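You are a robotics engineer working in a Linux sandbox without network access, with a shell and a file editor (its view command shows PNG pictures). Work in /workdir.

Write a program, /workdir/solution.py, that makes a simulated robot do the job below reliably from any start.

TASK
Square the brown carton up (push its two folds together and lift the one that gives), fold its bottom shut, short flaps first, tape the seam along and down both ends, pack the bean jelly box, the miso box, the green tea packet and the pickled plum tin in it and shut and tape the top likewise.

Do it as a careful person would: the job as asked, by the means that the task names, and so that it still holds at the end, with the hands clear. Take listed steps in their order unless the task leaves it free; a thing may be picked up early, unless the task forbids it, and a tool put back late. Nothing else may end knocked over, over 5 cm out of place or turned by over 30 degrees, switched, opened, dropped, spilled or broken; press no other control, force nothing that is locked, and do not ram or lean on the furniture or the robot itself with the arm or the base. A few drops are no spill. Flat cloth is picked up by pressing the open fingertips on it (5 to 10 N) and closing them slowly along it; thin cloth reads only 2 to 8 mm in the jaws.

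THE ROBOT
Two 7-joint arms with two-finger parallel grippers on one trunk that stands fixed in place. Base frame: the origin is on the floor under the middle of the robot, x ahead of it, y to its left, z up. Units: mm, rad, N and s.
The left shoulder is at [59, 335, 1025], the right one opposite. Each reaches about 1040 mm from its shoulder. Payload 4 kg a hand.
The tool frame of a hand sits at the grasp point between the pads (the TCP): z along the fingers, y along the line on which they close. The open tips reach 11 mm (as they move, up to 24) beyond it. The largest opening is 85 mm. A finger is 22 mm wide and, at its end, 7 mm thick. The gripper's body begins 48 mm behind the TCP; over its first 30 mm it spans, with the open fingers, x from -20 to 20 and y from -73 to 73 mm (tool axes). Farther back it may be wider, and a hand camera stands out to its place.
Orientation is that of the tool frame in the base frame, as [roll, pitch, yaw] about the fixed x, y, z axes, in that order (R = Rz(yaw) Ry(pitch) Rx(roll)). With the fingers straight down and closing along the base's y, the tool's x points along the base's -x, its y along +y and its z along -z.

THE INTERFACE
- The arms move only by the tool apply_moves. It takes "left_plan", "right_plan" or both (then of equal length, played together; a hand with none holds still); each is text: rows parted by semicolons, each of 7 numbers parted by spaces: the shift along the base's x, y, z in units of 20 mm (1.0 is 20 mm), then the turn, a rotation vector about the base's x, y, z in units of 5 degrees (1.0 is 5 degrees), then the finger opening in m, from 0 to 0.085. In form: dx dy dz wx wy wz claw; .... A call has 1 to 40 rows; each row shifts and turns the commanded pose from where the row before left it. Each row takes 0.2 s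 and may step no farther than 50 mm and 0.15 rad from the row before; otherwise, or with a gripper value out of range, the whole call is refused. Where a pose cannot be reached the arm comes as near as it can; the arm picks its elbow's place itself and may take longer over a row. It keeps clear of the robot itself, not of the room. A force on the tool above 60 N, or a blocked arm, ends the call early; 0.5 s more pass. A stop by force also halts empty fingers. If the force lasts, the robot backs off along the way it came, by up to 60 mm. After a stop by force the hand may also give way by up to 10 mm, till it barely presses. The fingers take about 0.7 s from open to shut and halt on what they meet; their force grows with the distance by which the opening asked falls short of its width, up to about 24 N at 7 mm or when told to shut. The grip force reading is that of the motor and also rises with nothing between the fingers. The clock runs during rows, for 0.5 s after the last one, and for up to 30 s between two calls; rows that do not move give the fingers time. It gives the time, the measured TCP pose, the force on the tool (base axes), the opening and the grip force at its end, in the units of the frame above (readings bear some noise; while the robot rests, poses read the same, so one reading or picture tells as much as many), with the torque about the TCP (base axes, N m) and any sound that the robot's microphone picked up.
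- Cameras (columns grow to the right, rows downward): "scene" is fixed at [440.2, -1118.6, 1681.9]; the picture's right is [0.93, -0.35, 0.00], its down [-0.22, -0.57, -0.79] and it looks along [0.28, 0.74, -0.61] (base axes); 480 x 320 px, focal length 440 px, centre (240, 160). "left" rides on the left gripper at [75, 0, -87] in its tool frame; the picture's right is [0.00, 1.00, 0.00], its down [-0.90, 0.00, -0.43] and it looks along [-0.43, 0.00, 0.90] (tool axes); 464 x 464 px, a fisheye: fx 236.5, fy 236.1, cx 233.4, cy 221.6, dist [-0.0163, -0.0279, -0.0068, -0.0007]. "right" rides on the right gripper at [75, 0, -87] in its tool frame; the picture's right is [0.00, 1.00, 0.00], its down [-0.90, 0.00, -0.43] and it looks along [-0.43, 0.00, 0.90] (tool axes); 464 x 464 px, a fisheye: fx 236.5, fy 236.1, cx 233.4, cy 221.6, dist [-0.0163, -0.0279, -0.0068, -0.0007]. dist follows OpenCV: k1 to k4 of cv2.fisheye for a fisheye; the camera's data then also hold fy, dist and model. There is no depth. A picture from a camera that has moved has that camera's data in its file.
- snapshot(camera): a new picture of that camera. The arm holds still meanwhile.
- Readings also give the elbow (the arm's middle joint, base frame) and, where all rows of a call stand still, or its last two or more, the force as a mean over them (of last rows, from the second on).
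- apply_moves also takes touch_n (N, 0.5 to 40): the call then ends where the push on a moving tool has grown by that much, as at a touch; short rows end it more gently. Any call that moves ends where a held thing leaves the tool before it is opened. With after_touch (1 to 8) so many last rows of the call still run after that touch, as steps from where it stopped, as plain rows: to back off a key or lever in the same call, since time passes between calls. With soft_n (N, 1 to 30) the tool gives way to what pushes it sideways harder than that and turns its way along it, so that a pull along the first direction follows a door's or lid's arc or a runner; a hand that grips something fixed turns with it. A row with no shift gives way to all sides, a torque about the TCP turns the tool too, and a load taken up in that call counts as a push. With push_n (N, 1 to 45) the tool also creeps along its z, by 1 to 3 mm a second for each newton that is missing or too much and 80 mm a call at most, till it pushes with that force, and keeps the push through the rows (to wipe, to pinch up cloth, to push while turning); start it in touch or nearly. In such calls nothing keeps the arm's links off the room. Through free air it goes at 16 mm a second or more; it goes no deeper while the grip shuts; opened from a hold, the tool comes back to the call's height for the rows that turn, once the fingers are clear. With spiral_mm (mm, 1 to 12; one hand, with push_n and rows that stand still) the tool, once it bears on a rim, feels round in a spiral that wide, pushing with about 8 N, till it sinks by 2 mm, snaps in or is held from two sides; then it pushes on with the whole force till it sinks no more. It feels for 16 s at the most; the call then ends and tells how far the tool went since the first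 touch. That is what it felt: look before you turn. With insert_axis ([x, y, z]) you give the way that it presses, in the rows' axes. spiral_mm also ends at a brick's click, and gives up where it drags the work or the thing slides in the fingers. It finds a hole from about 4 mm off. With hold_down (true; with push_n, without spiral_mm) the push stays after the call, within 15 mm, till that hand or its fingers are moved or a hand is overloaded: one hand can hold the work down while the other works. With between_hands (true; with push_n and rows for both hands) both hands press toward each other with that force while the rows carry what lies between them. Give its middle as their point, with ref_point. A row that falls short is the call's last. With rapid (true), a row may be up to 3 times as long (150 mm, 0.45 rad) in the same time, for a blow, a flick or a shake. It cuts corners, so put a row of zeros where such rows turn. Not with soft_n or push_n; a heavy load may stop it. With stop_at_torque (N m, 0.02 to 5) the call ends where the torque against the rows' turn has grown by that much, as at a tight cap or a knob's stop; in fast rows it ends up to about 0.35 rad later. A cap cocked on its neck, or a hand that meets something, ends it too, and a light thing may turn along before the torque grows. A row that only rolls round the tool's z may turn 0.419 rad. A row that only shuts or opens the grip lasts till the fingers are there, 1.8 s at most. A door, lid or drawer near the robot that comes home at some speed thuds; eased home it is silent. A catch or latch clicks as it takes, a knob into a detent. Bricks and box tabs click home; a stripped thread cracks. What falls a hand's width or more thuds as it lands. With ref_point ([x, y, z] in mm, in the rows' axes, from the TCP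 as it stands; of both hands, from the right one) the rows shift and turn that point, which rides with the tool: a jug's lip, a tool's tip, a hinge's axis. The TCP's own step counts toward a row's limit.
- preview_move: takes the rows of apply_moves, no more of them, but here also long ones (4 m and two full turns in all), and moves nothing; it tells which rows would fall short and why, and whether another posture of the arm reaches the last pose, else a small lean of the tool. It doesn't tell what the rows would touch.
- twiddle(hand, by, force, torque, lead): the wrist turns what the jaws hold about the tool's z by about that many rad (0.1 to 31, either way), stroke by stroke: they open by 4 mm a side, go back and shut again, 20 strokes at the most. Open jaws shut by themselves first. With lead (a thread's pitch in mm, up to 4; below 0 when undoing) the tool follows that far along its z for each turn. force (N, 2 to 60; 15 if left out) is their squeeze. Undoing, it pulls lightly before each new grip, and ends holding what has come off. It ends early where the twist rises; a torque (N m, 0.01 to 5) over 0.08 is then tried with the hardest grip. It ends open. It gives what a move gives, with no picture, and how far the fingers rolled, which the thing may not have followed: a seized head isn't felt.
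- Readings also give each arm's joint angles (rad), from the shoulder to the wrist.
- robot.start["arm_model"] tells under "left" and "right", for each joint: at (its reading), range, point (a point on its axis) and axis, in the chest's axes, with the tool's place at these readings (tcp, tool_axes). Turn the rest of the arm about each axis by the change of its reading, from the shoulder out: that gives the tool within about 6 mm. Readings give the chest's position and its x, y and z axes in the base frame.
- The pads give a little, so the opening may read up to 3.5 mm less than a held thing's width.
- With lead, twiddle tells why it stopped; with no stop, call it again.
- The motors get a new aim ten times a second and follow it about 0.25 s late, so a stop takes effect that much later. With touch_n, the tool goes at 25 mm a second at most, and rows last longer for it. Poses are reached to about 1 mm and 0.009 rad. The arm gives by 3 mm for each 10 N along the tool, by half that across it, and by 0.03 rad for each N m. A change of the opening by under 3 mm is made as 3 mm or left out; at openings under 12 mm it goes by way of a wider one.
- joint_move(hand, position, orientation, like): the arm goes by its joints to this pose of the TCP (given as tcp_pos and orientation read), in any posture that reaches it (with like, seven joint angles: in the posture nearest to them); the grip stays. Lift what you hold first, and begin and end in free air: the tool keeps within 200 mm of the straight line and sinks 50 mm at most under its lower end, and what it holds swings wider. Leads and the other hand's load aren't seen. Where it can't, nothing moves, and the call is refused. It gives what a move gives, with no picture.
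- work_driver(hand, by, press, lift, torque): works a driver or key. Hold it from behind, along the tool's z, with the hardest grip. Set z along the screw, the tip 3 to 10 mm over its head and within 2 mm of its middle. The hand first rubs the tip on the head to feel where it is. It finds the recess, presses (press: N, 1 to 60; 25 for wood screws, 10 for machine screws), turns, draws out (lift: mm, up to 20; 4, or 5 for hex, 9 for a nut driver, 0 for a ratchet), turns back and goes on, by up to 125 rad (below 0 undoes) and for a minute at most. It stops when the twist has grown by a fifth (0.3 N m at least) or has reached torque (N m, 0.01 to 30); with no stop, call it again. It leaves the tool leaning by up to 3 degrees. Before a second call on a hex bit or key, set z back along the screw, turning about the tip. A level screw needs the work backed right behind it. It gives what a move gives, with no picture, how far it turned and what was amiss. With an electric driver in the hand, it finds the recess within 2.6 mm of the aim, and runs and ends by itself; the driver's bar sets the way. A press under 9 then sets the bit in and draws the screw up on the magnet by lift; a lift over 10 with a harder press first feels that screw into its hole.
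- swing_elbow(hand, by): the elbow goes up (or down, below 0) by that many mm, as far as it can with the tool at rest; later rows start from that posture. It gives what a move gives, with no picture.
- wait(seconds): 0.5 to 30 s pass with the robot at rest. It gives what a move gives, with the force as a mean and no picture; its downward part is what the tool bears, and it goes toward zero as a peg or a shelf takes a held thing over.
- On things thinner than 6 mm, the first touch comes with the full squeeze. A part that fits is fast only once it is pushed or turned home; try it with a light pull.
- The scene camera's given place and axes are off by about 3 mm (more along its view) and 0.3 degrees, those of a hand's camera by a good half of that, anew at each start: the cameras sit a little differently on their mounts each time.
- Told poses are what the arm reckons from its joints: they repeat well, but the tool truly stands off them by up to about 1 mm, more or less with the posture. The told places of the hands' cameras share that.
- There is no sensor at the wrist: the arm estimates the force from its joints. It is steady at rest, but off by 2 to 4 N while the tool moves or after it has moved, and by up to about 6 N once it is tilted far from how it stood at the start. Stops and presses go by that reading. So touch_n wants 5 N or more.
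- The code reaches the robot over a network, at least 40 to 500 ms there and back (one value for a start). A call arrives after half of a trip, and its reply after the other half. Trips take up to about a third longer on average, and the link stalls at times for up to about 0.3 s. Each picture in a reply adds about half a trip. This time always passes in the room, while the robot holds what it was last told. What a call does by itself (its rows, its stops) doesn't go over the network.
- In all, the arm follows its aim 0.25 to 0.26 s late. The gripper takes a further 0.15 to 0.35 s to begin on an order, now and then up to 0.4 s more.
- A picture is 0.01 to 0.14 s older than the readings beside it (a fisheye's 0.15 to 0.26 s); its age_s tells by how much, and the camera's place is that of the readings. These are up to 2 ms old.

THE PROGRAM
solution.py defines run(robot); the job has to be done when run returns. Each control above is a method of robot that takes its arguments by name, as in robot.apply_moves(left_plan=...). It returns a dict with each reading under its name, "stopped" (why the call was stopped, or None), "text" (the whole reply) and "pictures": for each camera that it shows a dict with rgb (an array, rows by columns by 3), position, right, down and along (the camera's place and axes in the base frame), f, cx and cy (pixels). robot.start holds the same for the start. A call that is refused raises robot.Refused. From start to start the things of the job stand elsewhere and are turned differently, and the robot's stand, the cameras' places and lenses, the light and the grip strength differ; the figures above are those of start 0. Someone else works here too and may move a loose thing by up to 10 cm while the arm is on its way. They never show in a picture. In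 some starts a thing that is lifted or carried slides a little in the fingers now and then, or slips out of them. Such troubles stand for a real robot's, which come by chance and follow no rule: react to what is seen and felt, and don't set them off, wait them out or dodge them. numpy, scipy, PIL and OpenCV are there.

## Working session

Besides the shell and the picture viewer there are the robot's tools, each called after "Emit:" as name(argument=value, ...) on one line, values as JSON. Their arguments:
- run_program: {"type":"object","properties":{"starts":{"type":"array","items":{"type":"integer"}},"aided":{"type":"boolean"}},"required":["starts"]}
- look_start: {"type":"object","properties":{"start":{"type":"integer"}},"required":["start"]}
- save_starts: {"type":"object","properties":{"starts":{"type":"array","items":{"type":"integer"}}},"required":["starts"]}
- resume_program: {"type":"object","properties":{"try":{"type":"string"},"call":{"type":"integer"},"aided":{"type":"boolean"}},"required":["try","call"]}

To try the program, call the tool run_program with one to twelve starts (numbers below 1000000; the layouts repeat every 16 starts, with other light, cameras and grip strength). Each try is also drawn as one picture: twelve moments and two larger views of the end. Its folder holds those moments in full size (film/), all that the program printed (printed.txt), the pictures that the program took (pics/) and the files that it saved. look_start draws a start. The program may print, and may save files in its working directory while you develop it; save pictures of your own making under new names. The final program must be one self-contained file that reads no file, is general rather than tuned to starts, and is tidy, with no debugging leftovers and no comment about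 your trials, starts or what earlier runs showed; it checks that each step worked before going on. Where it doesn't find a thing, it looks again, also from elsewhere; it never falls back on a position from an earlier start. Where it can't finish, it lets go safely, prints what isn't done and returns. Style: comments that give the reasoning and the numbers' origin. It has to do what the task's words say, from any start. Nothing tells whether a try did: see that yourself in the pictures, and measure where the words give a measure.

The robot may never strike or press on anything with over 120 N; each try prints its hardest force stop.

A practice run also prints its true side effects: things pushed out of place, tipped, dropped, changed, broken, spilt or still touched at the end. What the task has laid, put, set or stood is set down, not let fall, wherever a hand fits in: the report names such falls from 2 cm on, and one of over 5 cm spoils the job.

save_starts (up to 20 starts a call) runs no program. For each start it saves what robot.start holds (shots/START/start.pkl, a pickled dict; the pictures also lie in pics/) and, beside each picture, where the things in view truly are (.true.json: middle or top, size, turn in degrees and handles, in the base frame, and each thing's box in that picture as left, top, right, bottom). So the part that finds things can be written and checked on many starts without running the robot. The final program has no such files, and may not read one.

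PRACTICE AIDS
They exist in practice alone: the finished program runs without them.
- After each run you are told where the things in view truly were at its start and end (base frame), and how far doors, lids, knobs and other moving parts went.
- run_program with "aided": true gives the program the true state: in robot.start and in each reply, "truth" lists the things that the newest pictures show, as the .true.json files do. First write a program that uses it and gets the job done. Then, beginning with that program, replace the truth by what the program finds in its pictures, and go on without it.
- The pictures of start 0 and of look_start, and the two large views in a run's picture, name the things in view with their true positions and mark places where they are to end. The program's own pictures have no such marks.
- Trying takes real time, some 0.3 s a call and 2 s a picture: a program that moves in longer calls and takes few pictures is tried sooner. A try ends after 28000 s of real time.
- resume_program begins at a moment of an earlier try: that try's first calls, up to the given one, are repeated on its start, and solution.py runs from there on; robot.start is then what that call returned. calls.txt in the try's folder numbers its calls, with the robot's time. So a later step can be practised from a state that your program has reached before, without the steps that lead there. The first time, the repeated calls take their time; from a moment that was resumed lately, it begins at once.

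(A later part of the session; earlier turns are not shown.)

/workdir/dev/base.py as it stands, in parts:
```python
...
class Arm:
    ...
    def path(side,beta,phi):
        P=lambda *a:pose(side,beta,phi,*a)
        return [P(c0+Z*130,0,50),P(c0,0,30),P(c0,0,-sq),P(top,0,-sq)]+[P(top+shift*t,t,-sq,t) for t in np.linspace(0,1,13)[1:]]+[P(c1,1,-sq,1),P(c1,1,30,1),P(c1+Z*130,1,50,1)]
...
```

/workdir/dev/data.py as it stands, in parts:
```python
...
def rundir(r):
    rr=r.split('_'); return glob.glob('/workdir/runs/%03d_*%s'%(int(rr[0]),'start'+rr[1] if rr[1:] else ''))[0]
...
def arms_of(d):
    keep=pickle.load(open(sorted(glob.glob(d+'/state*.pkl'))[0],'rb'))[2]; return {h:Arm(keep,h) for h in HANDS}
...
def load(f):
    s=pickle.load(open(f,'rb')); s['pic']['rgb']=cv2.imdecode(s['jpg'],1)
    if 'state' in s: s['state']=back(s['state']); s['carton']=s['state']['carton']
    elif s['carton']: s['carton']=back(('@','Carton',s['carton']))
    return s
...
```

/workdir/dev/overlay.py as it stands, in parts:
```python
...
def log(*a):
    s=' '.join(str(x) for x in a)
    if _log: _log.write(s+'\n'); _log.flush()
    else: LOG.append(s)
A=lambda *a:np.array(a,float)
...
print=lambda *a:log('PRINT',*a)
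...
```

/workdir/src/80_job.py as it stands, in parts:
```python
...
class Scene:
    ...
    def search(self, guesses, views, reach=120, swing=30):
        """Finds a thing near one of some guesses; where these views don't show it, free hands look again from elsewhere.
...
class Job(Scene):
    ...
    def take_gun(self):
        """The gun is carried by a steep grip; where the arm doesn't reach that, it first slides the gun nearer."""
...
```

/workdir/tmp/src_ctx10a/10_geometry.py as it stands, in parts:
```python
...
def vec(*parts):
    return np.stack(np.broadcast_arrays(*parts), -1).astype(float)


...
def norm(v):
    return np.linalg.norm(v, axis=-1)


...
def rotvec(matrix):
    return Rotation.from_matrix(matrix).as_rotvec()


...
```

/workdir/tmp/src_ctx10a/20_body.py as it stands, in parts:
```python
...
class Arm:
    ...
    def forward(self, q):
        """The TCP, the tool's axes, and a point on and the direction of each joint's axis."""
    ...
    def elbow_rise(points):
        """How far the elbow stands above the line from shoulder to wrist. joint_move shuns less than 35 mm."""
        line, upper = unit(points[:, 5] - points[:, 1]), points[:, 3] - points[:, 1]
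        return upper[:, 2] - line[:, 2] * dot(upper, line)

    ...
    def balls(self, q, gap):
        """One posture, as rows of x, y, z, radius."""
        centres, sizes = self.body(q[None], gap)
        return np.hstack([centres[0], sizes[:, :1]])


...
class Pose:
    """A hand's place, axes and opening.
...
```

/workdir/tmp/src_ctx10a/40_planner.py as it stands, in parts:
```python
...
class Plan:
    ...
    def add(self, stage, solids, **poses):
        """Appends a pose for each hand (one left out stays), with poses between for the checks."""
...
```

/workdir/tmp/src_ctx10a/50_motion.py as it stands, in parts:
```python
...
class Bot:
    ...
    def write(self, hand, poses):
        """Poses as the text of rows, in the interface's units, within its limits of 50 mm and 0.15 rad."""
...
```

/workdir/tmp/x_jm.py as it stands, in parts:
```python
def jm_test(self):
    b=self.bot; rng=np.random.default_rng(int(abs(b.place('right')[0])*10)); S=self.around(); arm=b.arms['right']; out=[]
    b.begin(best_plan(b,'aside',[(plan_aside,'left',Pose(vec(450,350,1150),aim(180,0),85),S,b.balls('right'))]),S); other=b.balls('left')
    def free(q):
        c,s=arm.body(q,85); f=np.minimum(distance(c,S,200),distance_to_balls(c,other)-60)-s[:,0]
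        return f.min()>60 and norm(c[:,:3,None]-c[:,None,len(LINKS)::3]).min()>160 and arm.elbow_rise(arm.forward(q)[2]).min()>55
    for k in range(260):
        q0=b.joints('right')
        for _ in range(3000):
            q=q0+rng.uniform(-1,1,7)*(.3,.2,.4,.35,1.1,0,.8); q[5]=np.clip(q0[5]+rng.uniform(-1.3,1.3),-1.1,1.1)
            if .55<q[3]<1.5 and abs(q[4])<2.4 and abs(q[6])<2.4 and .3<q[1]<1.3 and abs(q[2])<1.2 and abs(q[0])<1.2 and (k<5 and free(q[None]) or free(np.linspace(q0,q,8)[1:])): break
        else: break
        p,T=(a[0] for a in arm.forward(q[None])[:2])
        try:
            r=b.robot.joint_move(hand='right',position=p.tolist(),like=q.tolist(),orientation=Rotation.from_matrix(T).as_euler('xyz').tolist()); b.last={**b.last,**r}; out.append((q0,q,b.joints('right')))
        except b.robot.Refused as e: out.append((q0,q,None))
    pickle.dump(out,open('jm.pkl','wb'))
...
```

```bash
cd /workdir && cat > tmp/a5.py <<'E'
import sys,re; sys.path.insert(0,'dev')
from data import *
arm=arms_of(rundir('61_0'))['right']
def sv(q):
    now,ax,pts,ja=arm.forward(np.atleast_2d(q)); J=np.concatenate([np.cross(ja,now[:,None]-pts)/1000,ja*.3],2)
    return np.linalg.svd(J)[1][:,-1]
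D=[x for f in glob.glob('runs/061*/jm.pkl') for x in pickle.load(open(f,'rb'))]
np.set_printoptions(precision=2,suppress=True)
print(len(D),sum(x[2] is None for x in D))
R=np.array([(x[2] is None,sv(x[1])[0],sv(x[0])[0],sv(np.linspace(x[0],x[1],30)).min(),x[0][5]*x[1][5]<0,0 if x[2] is None else np.abs(x[2]-x[1]).max(),x[1][3],abs(x[1][5])) for x in D])
for c,name,edges in ((1,'goal sv',(0,.02,.03,.04,.05,.06,.08,1)),(2,'start sv',(0,.02,.03,.04,.05,.06,.08,1)),(3,'path sv',(0,.01,.02,.03,.04,.05,.06,.08,1)),(4,'cross',(-1,.5,2)),(6,'q4',(0,.7,.9,1.2,3)),(7,'q6',(0,.1,.2,.3,.45,.7,3))):
    print(name,' '.join('<%.2f: %d/%d(%d)'%(b,R[m,0].sum(),m.sum(),(R[m,5]>.2).sum()) for a,b in zip(edges,edges[1:]) for m in [(R[:,c]>a)&(R[:,c]<=b)]))
for x in [x for x in D if x[2] is None][:14]: print(x[0],x[1],sv(x[0]),sv(x[1]))
E
python3 tmp/a5.py
```

```text
520 15
goal sv <0.02: 1/26(1) <0.03: 1/31(1) <0.04: 1/34(0) <0.05: 3/44(0) <0.06: 1/46(0) <0.08: 2/135(0) <1.00: 6/204(0)
start sv <0.02: 1/29(0) <0.03: 0/25(0) <0.04: 0/32(0) <0.05: 0/44(0) <0.06: 0/47(0) <0.08: 13/147(1) <1.00: 1/196(1)
path sv <0.01: 1/38(0) <0.02: 1/37(1) <0.03: 1/47(1) <0.04: 1/45(0) <0.05: 4/62(0) <0.06: 1/50(0) <0.08: 5/140(0) <1.00: 1/101(0)
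cross <0.50: 10/411(0) <2.00: 5/109(2)
q4 <0.70: 1/7(0) <0.90: 1/57(0) <1.20: 9/213(2) <3.00: 4/243(0)
q6 <0.10: 0/41(2) <0.20: 5/50(0) <0.30: 1/29(0) <0.45: 0/40(0) <0.70: 2/77(0) <3.00: 7/283(0)
[-0.47  0.31  0.4   1.21 -1.34 -0.89 -0.35] [-0.46  0.47  0.08  1.19 -0.92 -1.1  -0.06] [0.08] [0.1]
[-0.66  0.51 -0.06  0.69 -0.04  0.83 -2.  ] [-0.49  0.53 -0.29  0.92  0.68  0.19 -1.89] [0.06] [0.04]
[ 0.29  0.32 -0.02  0.93 -0.87  1.09 -1.66] [ 0.56  0.48  0.23  1.   -1.84 -0.15 -1.21] [0.08] [0.02]
[ 0.29  0.32 -0.02  0.93 -0.87  1.09 -1.66] [ 0.18  0.44  0.    1.14 -1.87  0.77 -2.17] [0.08] [0.07]
[-0.6   0.36  0.81  0.95  1.63 -1.1  -1.01] [-0.32  0.54  1.02  1.16  0.8  -1.1  -0.84] [0.08] [0.1]
[-0.53  0.42  1.03  0.94  1.57 -1.09 -0.7 ] [-0.53  0.48  0.67  1.08  0.8  -1.1  -0.45] [0.07] [0.1]
[-0.03  0.55 -0.15  0.83 -0.52  0.58  0.59] [-0.13  0.53 -0.42  1.15  0.08 -0.2   0.69] [0.07] [0.05]
[-0.31  0.37 -0.6   0.81  0.41  1.1   1.48] [-0.34  0.56 -0.23  0.69  1.23  0.49  1.52] [0.07] [0.05]
[-0.34  0.3  -0.55  0.86  0.69  1.1   1.46] [-0.36  0.39 -0.48  1.01  0.86  0.16  1.01] [0.07] [0.03]
[-0.34  0.3  -0.55  0.86  0.69  1.1   1.46] [-0.63  0.41 -0.86  1.21  0.99 -0.2   0.83] [0.07] [0.03]
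[-0.2   0.36  0.22  1.38  1.04 -0.02 -1.43] [-0.1   0.54  0.44  1.36  0.91 -1.1  -2.19] [0.02] [0.1]
[-0.24  0.33 -0.44  1.07  1.87 -1.1  -1.76] [-0.35  0.44 -0.48  1.39  1.44 -1.1  -1.07] [0.08] [0.1]
[-0.18  0.33 -0.79  1.31  0.03  0.4  -0.08] [-0.31  0.46 -0.8   1.44  0.7  -0.64  0.68] [0.07] [0.07]
[-0.12  0.5  -0.41  0.78  1.41  1.09 -1.07] [ 0.16  0.63 -0.6   0.82  0.33 -0.12 -0.61] [0.07] [0.04]
```

```bash
cd /workdir && cat >> tmp/a5.py <<'E'
def info(a,b):
    P,T,pts,_=arm.forward(np.linspace(a,b,21)); e=Rotation.from_matrix(T[-1]).as_euler('xyz')
    return np.r_[P[-1],norm(P[-1]-arm.shoulder),P[0,2]-P[-1,2],min(P[0,2],P[-1,2])-P[:,2].min(),T[-1][2,2]*100,arm.elbow_rise(pts)[-1],np.degrees(e[1]),np.degrees(norm(rotvec(T[0]@T[-1].T))),norm(P[0]-P[-1]),P[-1,2]-pts[-1,3,2]]
F=np.array([info(x[0],x[1]) for x in D]); np.set_printoptions(precision=0,linewidth=200)
print('x y z dist drop sink zz rise pitch turn way above_elbow'); print(F[R[:,0]>0]); print(np.percentile(F[R[:,0]==0],[0,5,50,95,100],axis=0))
E
python3 tmp/a5.py | tail -22
```

```text
[-0.12  0.5  -0.41  0.78  1.41  1.09 -1.07] [ 0.16  0.63 -0.6   0.82  0.33 -0.12 -0.61] [0.07] [0.04]
x y z dist drop sink zz rise pitch turn way above_elbow
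[[ 528. -833. 1534.  853.   11.    0.   52.  166.  -19.   32.  201.  134.]
 [ 837. -615. 1423.  917.  -50.    0.   -3.  124.  -12.   51.  219.   35.]
 [ 818.  -44. 1455.  919.  -53.    0.    8.  133.   78.   65.  252.   57.]
 [ 729.    2. 1461.  867.  -59.    0.   19.  154.   42.   88.  158.   56.]
 [ 670. -736. 1507.  875.  -19.    0.   32.  127.  -48.   34.  115.  125.]
 [ 647. -717. 1568.  886.  -90.    0.   46.  132.  -29.   49.  177.  171.]
 [ 871. -213. 1408.  905.  -48.    1.   13.  157.  -57.   41.   54.   20.]
 [ 813. -639. 1508.  945. -140.    0.    8.   90.   55.   64.  342.  127.]
 [ 822. -383. 1505.  902. -100.    0.    8.  119.    6.   43.  170.   91.]
 [ 784. -290. 1513.  875. -108.    0.   23.  135.   -2.   62.  208.  101.]
 [ 811. -382. 1366.  827.  -48.    0.   23.  192.  -28.   68.  227.  -18.]
 [ 647.  -69. 1401.  747.   69.    0.   19.  184.  -76.   15.   98.   -6.]
 [ 710.  -49. 1468.  838. -145.    0.   40.  178.  -26.   88.  155.   65.]
 [ 798.   45. 1527.  970.  -77.   41.   31.  104.  -50.   93.  570.  160.]
 [ 593. -783. 1459.  821. -177.    0.   36.  161.  -41.   63.  187.   80.]]
[[ 320. -935.  993.  520. -404.    0.  -96.   61.  -88.    4.   20. -396.]
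 [ 453. -847. 1101.  619. -250.    0.  -84.   89.  -76.   17.   73. -287.]
 [ 716. -342. 1363.  812.   -3.    0.  -18.  149.  -19.   49.  227.  -40.]
 [ 847.  117. 1554.  917.  237.   15.   38.  199.   67.   88.  444.  154.]
 [ 907.  241. 1600.  970.  433.   97.   73.  216.   87.  130.  637.  211.]]
```

```bash
cd /workdir && cat > tmp/a6.py <<'E'
import sys,re; sys.path.insert(0,'dev')
from data import *
arms=arms_of(rundir('60_125')); np.set_printoptions(precision=0,linewidth=200,suppress=True)
seen=set()
for d in sorted(glob.glob('runs/05[3-9]_*')+glob.glob('runs/060*')):
    if not os.path.exists(d+'/log.txt'): continue
    for l in open(d+'/log.txt'):
        m=re.search(r'REFUSED.*(left|right) (\[.*?\]) (\[.*?\])',l)
        if m:
            h=m.group(1); a,b=np.array(eval(m.group(2))),np.array(eval(m.group(3))); arm=arms[h]
            key=(d,tuple(np.round(b*2)))
            if key in seen: continue
            seen.add(key); P,T,pts,_=arm.forward(np.linspace(a,b,21)); D=norm(P-arm.shoulder)
            print(d[5:].ljust(12),h[0],P[0],P[-1],'dist',np.array([D[0],D.max(),D[-1]]),'z',T[-1][:,2]*100,'x',T[-1][:,0]*100,'dq %.1f'%np.abs(a-b).max())
E
python3 tmp/a6.py
```

```text
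055_start101 l [ 619.   15. 1060.] [ 535. -157. 1055.] dist [645. 685. 685.] z [ 58. -59. -57.] x [ 40. -40.  82.] dq 0.7
055_start101 r [ 552. -184. 1071.] [ 585. -156. 1072.] dist [520. 559. 559.] z [ 14. -14. -98.] x [-70.  69. -19.] dq 0.1
055_start101 l [ 570. -112. 1049.] [ 556. -105. 1004.] dist [679. 679. 664.] z [ 57. -46. -69.] x [ 64. -28.  72.] dq 0.1
055_start101 l [ 565. -115. 1049.] [ 533. -154. 1047.] dist [677. 681. 681.] z [ 58. -58. -58.] x [ 41. -41.  82.] dq 0.2
055_start101 r [ 656. -709. 1045.] [ 546. -820. 1021.] dist [707. 707. 690.] z [ 72. -38. -59.] x [-52.  28. -81.] dq 0.7
055_start101 r [ 535. -261. 1021.] [ 615. -235. 1052.] dist [483. 567. 567.] z [39. 91. 17.] x [ 87. -42.  25.] dq 0.6
055_start101 r [ 666. -672. 1463.] [ 729. -601. 1493.] dist [823. 862. 862.] z [ 56. -41.  72.] x [38. 90. 22.] dq 0.8
055_start101 r [466.  24. 955.] [482. -32. 953.] dist [548. 548. 527.] z [ 40.  57. -72.] x [-19.  82.  54.] dq 0.9
055_start101 r [482. -33. 952.] [491. -91. 963.] dist [526. 526. 501.] z [ 41.  63. -66.] x [64. 31. 70.] dq 0.9
055_start102 l [ 376. -134.  918.] [ 534. -167. 1049.] dist [575. 691. 691.] z [ 56. -57. -60.] x [ 43. -42.  80.] dq 0.5
055_start102 r [ 554. -193. 1079.] [ 550. -189. 1066.] dist [520. 520. 516.] z [  -5.    3. -100.] x [ 71. -70.  -6.] dq 0.0
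055_start102 r [406. -85. 993.] [ 535. -470. 1143.] dist [430. 511. 511.] z [ 52. -85.  11.] x [-29. -29. -91.] dq 0.8
055_start110 l [607.  52. 997.] [ 537. -173. 1045.] dist [617. 697. 697.] z [ 60. -55. -58.] x [ 43. -39.  81.] dq 0.9
058_start112 r [ 539. -236. 1021.] [ 610. -276. 1057.] dist [492. 558. 558.] z [34. 93. 14.] x [ 57. -32.  76.] dq 0.9
058_start112 r [ 671. -733. 1067.] [ 576. -804. 1021.] dist [734. 734. 700.] z [ 73. -34. -59.] x [-53.  25. -81.] dq 0.6
058_start122 r [ 903.  119. 1047.] [ 931.   60. 1086.] dist [960. 975. 961.] z [ 86.  39. -34.] x [ 36. -92. -15.] dq 0.8
058_start122 r [ 389.  349. 1119.] [ 633.  372. 1209.] dist [765. 930. 930.] z [ 54.  82. -19.] x [ 82. -46.  34.] dq 0.9
058_start122 r [ 629.  375. 1209.] [ 799.   66. 1002.] dist [930. 930. 843.] z [ 40.  50. -77.] x [30. 72. 62.] dq 0.9
058_start122 r [ 825.  219. 1199.] [ 909.  141. 1135.] dist [962. 991. 982.] z [ 79.  59. -17.] x [ 53. -79. -33.] dq 0.6
058_start125 r [ 882.  149. 1121.] [ 938.   73. 1157.] dist [960. 989. 979.] z [ 86.  48. -19.] x [ 41. -85. -32.] dq 0.9
058_start125 r [ 933.   79. 1134.] [ 947.   58. 1117.] dist [975. 982. 977.] z [ 90.  38. -22.] x [ 17. -77. -61.] dq 0.5
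058_start125 r [ 402.  328. 1122.] [ 659.  351. 1194.] dist [753. 927. 927.] z [ 55.  81. -21.] x [ 83. -50.  26.] dq 0.9
058_start125 r [ 660.  349. 1189.] [832.  20. 990.] dist [926. 927. 853.] z [ 48.  33. -81.] x [52. 64. 56.] dq 0.9
058_start125 r [939.  64. 883.] [942.  74. 986.] dist [978. 986. 976.] z [ 84.  38. -39.] x [  4. -76. -65.] dq 0.5
058_start125 r [942.  67. 884.] [942.  73. 984.] dist [982. 987. 975.] z [ 83.  38. -41.] x [  0. -74. -67.] dq 0.5
059_start112 r [ 523. -227.  994.] [ 641. -313. 1033.] dist [479. 584. 584.] z [56. 82. 15.] x [ 68. -55.  48.] dq 1.0
060_start125 r [ 862.  153. 1079.] [ 906.   77. 1121.] dist [942. 988. 948.] z [ 80.  47. -38.] x [ 18. -79. -59.] dq 1.3
060_start125 r [ 907.   78. 1117.] [ 908.   76. 1075.] dist [949. 983. 946.] z [ 82.  37. -44.] x [-16. -59. -79.] dq 1.3
060_start125 r [ 912.   83. 1072.] [ 905.   81. 1031.] dist [953. 981. 944.] z [ 81.  33. -48.] x [-28. -50. -82.] dq 1.7
060_start125 r [ 912.   76. 1013.] [ 902.   83. 1008.] dist [948. 980. 943.] z [ 80.  33. -50.] x [-32. -46. -83.] dq 1.9
060_start302 r [ 533. -255. 1020.] [ 616. -225. 1069.] dist [483. 572. 572.] z [41. 88. 23.] x [ 86. -46.  23.] dq 0.7
060_start302 r [ 729. -358. 1419.] [ 772. -185. 1440.] dist [779. 847. 841.] z [67. 70. 25.] x [-46.  65. -60.] dq 1.9
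```

```bash
cd /workdir && python3 - <<'E'
s=open('tmp/x_jm.py').read()
s=s.replace("Pose(vec(450,350,1150)","Pose(vec(300,450,1150)").replace("range(260)","range(200)")
s=s.replace("            if .55<q[3]","""            q=A(.3,1.05,-.5,.75,-1.3,0,0)+rng.uniform(-1,1,7)*(.2,.1,.5,.15,.9,.7,.6)
            if k<4: q=(q0+A(.21,1.0,-.56,.67,-.62,.44,.46))/2 if k==0 else A(.21,1.12,-.56,.67,-.62,.44,.46) if k<3 else A(.16,1.09,-.98,.7,-1.91,-.47,.44); break
            if .55<q[3]""").replace("f.min()>60","f.min()>30").replace("(k<5 and free(q[None]) or free(np.linspace(q0,q,8)[1:]))","free(np.linspace(q0,q,8)[1:])")
open('tmp/x_jm.py','w').write(s)
E
python3 dev/build.py --last 0 --extra tmp/x_jm.py
```

```text
(no output)
```

Emit:
run_program(starts=[125], aided=true)

```text
start 125: the program ran to its end; ended at 683 s after 207 calls; force stops 0; side effects: none; picture: runs/062_start125/film.png
truly, at the start (base frame, mm): brown carton middle [626.0, 336.0, 742.0], turned -45.0 degrees; bean jelly box middle [489.0, 560.0, 758.0], turned -45.0 degrees; brown carton inside top [594.0, 304.0, 818.0], turned -45.0 degrees; miso box middle [406.0, 533.0, 764.0], turned -45.0 degrees; green tea packet middle [348.0, 475.0, 762.0], turned -45.0 degrees; pickled plum tin middle [443.0, 434.0, 765.0], turned -45.0 degrees; green tray middle [431.0, 502.0, 747.0], turned -45.0 degrees; tea towel middle [539.0, 727.0, 757.0], its own corners [[476.0, 845.0, 741.0], [522.0, 759.0, 741.0], [527.0, 585.0, 741.0], [652.0, 761.0, 741.0]], 30% lying open; brown carton left top flap middle [661.0, 421.0, 748.0], turned to 0.0 degrees (shut 90.0, open 0.0); brown carton left wall middle [601.0, 361.0, 748.0], turned to 2.0 degrees (shut 90.0, open 0.0);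 brown carton front top flap middle [689.0, 399.0, 742.0], turned to 0.0 degrees (shut 90.0, open 0.0); brown carton left bottom flap middle [541.0, 301.0, 748.0], turned to 0.0 degrees (shut 90.0, open 0.0); brown carton front bottom flap middle [563.0, 273.0, 742.0], turned to 0.0 degrees (shut 90.0, open 0.0)
truly, at the end (base frame, mm): brown carton middle [626.0, 336.0, 742.0], turned -45.0 degrees; bean jelly box middle [489.0, 560.0, 758.0], turned -45.0 degrees; brown carton inside top [594.0, 304.0, 818.0], turned -45.0 degrees; miso box middle [406.0, 533.0, 764.0], turned -45.0 degrees; green tea packet middle [348.0, 475.0, 762.0], turned -45.0 degrees; pickled plum tin middle [443.0, 434.0, 765.0], turned -45.0 degrees
truly, parts that move: brown carton left top flap turns from 90 (shut) to 0 (open) degrees: 0 at the start, 0 to 0 on the way, 0 at the end; brown carton left wall turns from 90 (shut) to 0 (open) degrees: 2 at the start, 2 to 2 on the way, 2 at the end; brown carton front top flap turns from 90 (shut) to 0 (open) degrees: 0 at the start, 0 to 0 on the way, 0 at the end; brown carton left bottom flap turns from 90 (shut) to 0 (open) degrees: 0 at the start, 0 to 0 on the way, 0 at the end; brown carton front bottom flap turns from 90 (shut) to 0 (open) degrees: 0 at the start, 0 to 0 on the way, 0 at the end; brown carton right bottom flap turns from 90 (shut) to 0 (open) degrees: -0 at the start, -0 to -0 on the way, -0 at the end; brown carton back bottom flap turns from 90 (shut) to 0 (open) degrees: 0 at the start, 0 to 0 on the way, 0 at the end; brown carton back wall turns from 90 (shut) to 0 (open) degrees: 178 at the start, 178 to 178 on the way, 178 at the end
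```

```bash
cd /workdir && sed -i "s/runs\/061\*/runs\/062*/" tmp/a5.py && python3 tmp/a5.py | cut -c1-150; python3 -c "
import pickle,glob; D=pickle.load(open(glob.glob('runs/062*/jm.pkl')[0],'rb')); print(''.join('R' if x[2] is None else '.' for x in D))"
```

```text
200 0
goal sv <0.02: 0/39(2) <0.03: 0/26(1) <0.04: 0/36(0) <0.05: 0/40(0) <0.06: 0/36(0) <0.08: 0/22(0) <1.00: 0/1(0)
start sv <0.02: 0/40(1) <0.03: 0/25(0) <0.04: 0/38(0) <0.05: 0/38(0) <0.06: 0/36(2) <0.08: 0/21(0) <1.00: 0/2(0)
path sv <0.01: 0/69(3) <0.02: 0/56(0) <0.03: 0/29(0) <0.04: 0/24(0) <0.05: 0/14(0) <0.06: 0/6(0) <0.08: 0/1(0) <1.00: 0/1(0)
cross <0.50: 0/97(2) <2.00: 0/103(1)
q4 <0.70: 0/69(2) <0.90: 0/130(1) <1.20: 0/1(0) <3.00: 0/0(0)
q6 <0.10: 0/31(3) <0.20: 0/29(0) <0.30: 0/28(0) <0.45: 0/42(0) <0.70: 0/70(0) <3.00: 0/0(0)
x y z dist drop sink zz rise pitch turn way above_elbow
[]
[[ 593. -302.  928.  834. -396.    0.  -60.   61.  -67.    0.    1. -277.]
 [ 667. -189.  991.  890. -237.    0.  -47.   75.  -45.   19.   70. -223.]
 [ 886.  131. 1160.  962.  -13.    0.  -14.  108.   10.   56.  225.  -81.]
 [ 999.  332. 1324.  995.  257.   25.   29.  144.   66.  110.  543.   75.]
 [1023.  387. 1438. 1007.  326.  100.   50.  152.   87.  146.  789.  170.]]
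........................................................................................................................................................................................................
```

```bash
cd /workdir && python3 - <<'E'
s=open('tmp/x_jm.py').read()
s=s.replace("other=b.balls('left')","other=b.balls('left'); self.take_gun()").replace("range(200)","range(150)")
s=s.replace("if k<4: q=(q0+A(.21,1.0,-.56,.67,-.62,.44,.46))/2 if k==0 else","if k<4: q=(q0+A(.21,.9,-.56,.67,-.62,.44,.46))/2 if k==0 else")
open('tmp/x_jm.py','w').write(s)
E
python3 dev/build.py --last 0 --extra tmp/x_jm.py
```

```text
(no output)
```

Emit:
run_program(starts=[125], aided=true)

```text
start 125: the program ran to its end; ended at 158 s after 75 calls; force stops 0; side effects: tape gun is still touched; picture: runs/063_start125/film.png
truly, at the start (base frame, mm): brown carton middle [626.0, 336.0, 742.0], turned -45.0 degrees; bean jelly box middle [489.0, 560.0, 758.0], turned -45.0 degrees; brown carton inside top [594.0, 304.0, 818.0], turned -45.0 degrees; miso box middle [406.0, 533.0, 764.0], turned -45.0 degrees; green tea packet middle [348.0, 475.0, 762.0], turned -45.0 degrees; pickled plum tin middle [443.0, 434.0, 765.0], turned -45.0 degrees; green tray middle [431.0, 502.0, 747.0], turned -45.0 degrees; tea towel middle [539.0, 727.0, 757.0], its own corners [[476.0, 845.0, 741.0], [522.0, 759.0, 741.0], [527.0, 585.0, 741.0], [652.0, 761.0, 741.0]], 30% lying open; brown carton left top flap middle [661.0, 421.0, 748.0], turned to 0.0 degrees (shut 90.0, open 0.0); brown carton left wall middle [601.0, 361.0, 748.0], turned to 2.0 degrees (shut 90.0, open 0.0); brown carton front top flap middle [689.0, 399.0, 742.0], turned to 0.0 degrees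 (shut 90.0, open 0.0); brown carton left bottom flap middle [541.0, 301.0, 748.0], turned to 0.0 degrees (shut 90.0, open 0.0); brown carton front bottom flap middle [563.0, 273.0, 742.0], turned to 0.0 degrees (shut 90.0, open 0.0)
truly, at the end (base frame, mm): brown carton middle [626.0, 336.0, 742.0], turned -45.0 degrees; bean jelly box middle [489.0, 560.0, 758.0], turned -45.0 degrees; brown carton inside top [594.0, 304.0, 818.0], turned -45.0 degrees; miso box middle [406.0, 533.0, 764.0], turned -45.0 degrees; green tea packet middle [348.0, 475.0, 762.0], turned -45.0 degrees; pickled plum tin middle [443.0, 434.0, 765.0], turned -45.0 degrees; red tape gun middle [961.0, 86.0, 815.0], turned -36.0 degrees; brown carton back top flap middle [795.0, 293.0, 751.0], turned to 0.0 degrees (shut 90.0, open 0.0); brown carton back wall middle [732.0, 230.0, 751.0], turned to 178.0 degrees (shut 90.0, open 0.0); brown carton back bottom flap middle [669.0, 167.0, 751.0], turned to 0.0 degrees (shut 90.0, open 0.0); yellow t-shirt middle [1198.0, 55.0, 772.0], its own corners (two of the hem, then the upper outer ends) [[1137.0, 106.0, 741.0], [1195.0, 62.0, 741.0], [1162.0, -50.0, 741.0], [1212.0, 147.0, 741.0]], the middle of its top edge [1240.0, -22.0, 745.0], 20% lying open; brown carton front top flap middle [689.0, 399.0, 742.0], turned to 0.0 degrees (shut 90.0, open 0.0); brown carton front bottom flap middle [563.0, 273.0, 742.0], turned to 0.0 degrees (shut 90.0, open 0.0); brown carton left top flap middle [661.0, 421.0, 748.0], turned to 0.0 degrees (shut 90.0, open 0.0); brown carton left wall middle [601.0, 361.0, 748.0], turned to 2.0 degrees (shut 90.0, open 0.0); brown carton left bottom flap middle [541.0, 301.0, 748.0], turned to 0.0 degrees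 (shut 90.0, open 0.0)
truly, parts that move: brown carton left top flap turns from 90 (shut) to 0 (open) degrees: 0 at the start, 0 to 0 on the way, 0 at the end; brown carton left wall turns from 90 (shut) to 0 (open) degrees: 2 at the start, 2 to 2 on the way, 2 at the end; brown carton front top flap turns from 90 (shut) to 0 (open) degrees: 0 at the start, 0 to 0 on the way, 0 at the end; brown carton left bottom flap turns from 90 (shut) to 0 (open) degrees: 0 at the start, 0 to 0 on the way, 0 at the end; brown carton front bottom flap turns from 90 (shut) to 0 (open) degrees: 0 at the start, 0 to 0 on the way, 0 at the end; brown carton right bottom flap turns from 90 (shut) to 0 (open) degrees: -0 at the start, -0 to -0 on the way, -0 at the end; brown carton back bottom flap turns from 90 (shut) to 0 (open) degrees: 0 at the start, 0 to 0 on the way, 0 at the end; brown carton back wall turns from 90 (shut) to 0 (open) degrees: 178 at the start, 178 to 178 on the way, 178 at the end
```

```bash
cd /workdir && sed -i "s/runs\/062\*/runs\/063*/" tmp/a5.py && python3 tmp/a5.py | cut -c1-150 | grep -v "^ \[" ; python3 -c "
import pickle,glob; D=pickle.load(open(glob.glob('runs/063*/jm.pkl')[0],'rb')); print(''.join('R' if x[2] is None else '.' for x in D))"
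```

```text
49 10
goal sv <0.02: 1/2(1) <0.03: 1/4(2) <0.04: 2/11(8) <0.05: 5/9(3) <0.06: 0/11(8) <0.08: 1/12(5) <1.00: 0/0(0)
start sv <0.02: 2/3(1) <0.03: 1/9(7) <0.04: 1/3(2) <0.05: 3/14(8) <0.06: 1/6(3) <0.08: 2/14(6) <1.00: 0/0(0)
path sv <0.01: 4/5(1) <0.02: 4/7(3) <0.03: 2/11(7) <0.04: 0/7(6) <0.05: 0/10(6) <0.06: 0/4(2) <0.08: 0/5(2) <1.00: 0/0(0)
cross <0.50: 3/38(24) <2.00: 7/11(3)
q4 <0.70: 5/22(13) <0.90: 5/27(14) <1.20: 0/0(0) <3.00: 0/0(0)
q6 <0.10: 2/6(3) <0.20: 1/3(2) <0.30: 2/5(3) <0.45: 2/12(4) <0.70: 3/23(15) <3.00: 0/0(0)
[ 0.21  1.12 -0.54  0.66 -0.64  0.45  0.47] [ 0.16  1.09 -0.98  0.7  -1.91 -0.47  0.44] [0.06] [0.05]
[ 0.22  1.38 -0.67  0.76 -1.57  0.47 -0.12] [ 0.49  1.14 -0.25  0.75 -1.27 -0.37  0.6 ] [0.04] [0.03]
[ 0.36  1.11 -0.43  0.76 -0.41  0.63  0.41] [ 0.2   1.14 -0.08  0.74 -1.72 -0.55  0.43] [0.07] [0.05]
[ 0.27  1.38 -0.32  0.65 -1.32 -0.58 -0.29] [ 0.26  0.98 -0.44  0.79 -0.44  0.25  0.05] [0.05] [0.06]
[ 0.27  1.38 -0.32  0.65 -1.32 -0.58 -0.29] [ 0.12  0.96 -0.13  0.86 -1.57  0.18  0.07] [0.05] [0.02]
[ 0.13  1.37 -0.66  0.77 -1.15 -0.02  0.17] [ 0.32  1.12 -0.05  0.67 -0.59 -0.04  0.6 ] [0.02] [0.03]
[ 0.13  1.37 -0.66  0.77 -1.15 -0.02  0.17] [ 0.17  1.09 -0.43  0.64 -0.4   0.09  0.36] [0.02] [0.05]
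[ 0.11  0.95 -0.62  0.84 -0.62  0.61  0.2 ] [ 0.16  1.09 -0.88  0.68 -1.87 -0.5  -0.4 ] [0.07] [0.05]
[ 0.22  1.16 -0.15  0.73 -0.91 -0.   -0.46] [ 0.5   0.96 -1.    0.68 -1.28 -0.24 -0.38] [0.02] [0.02]
[ 0.31  1.34 -0.28  0.78 -0.8  -0.13 -0.41] [ 0.16  0.97 -0.71  0.77 -2.04 -0.43 -0.51] [0.03] [0.05]
x y z dist drop sink zz rise pitch turn way above_elbow
[[ 906.   77. 1121.  946.  -42.    0.  -38.   74.   36.   97.   97. -103.]
[[ 633. -256.  911.  864. -620.    0.  -60.   65.  -53.    0.    1. -307.]
...R.....R.R.......RR...........RR....R...R..R...
```

```bash
cd /workdir && ls && wc -l src/*.py && ls runs | tail -5 && ps aux | grep python | head
```

```text
__pycache__
dev
pics
runs
shots
solution.py
src
start0
tmp
   147 src/10_geometry.py
   179 src/20_body.py
   185 src/30_things.py
   226 src/40_planner.py
   155 src/50_motion.py
   254 src/60_vision.py
   451 src/70_plans.py
   685 src/80_job.py
    11 src/90_run.py
  2293 total
060_start312
061_start0
061_start4
062_start125
063_start125
agent    14006  0.0  0.0   4320  2696 ?        S    18:15   0:00 grep python
```

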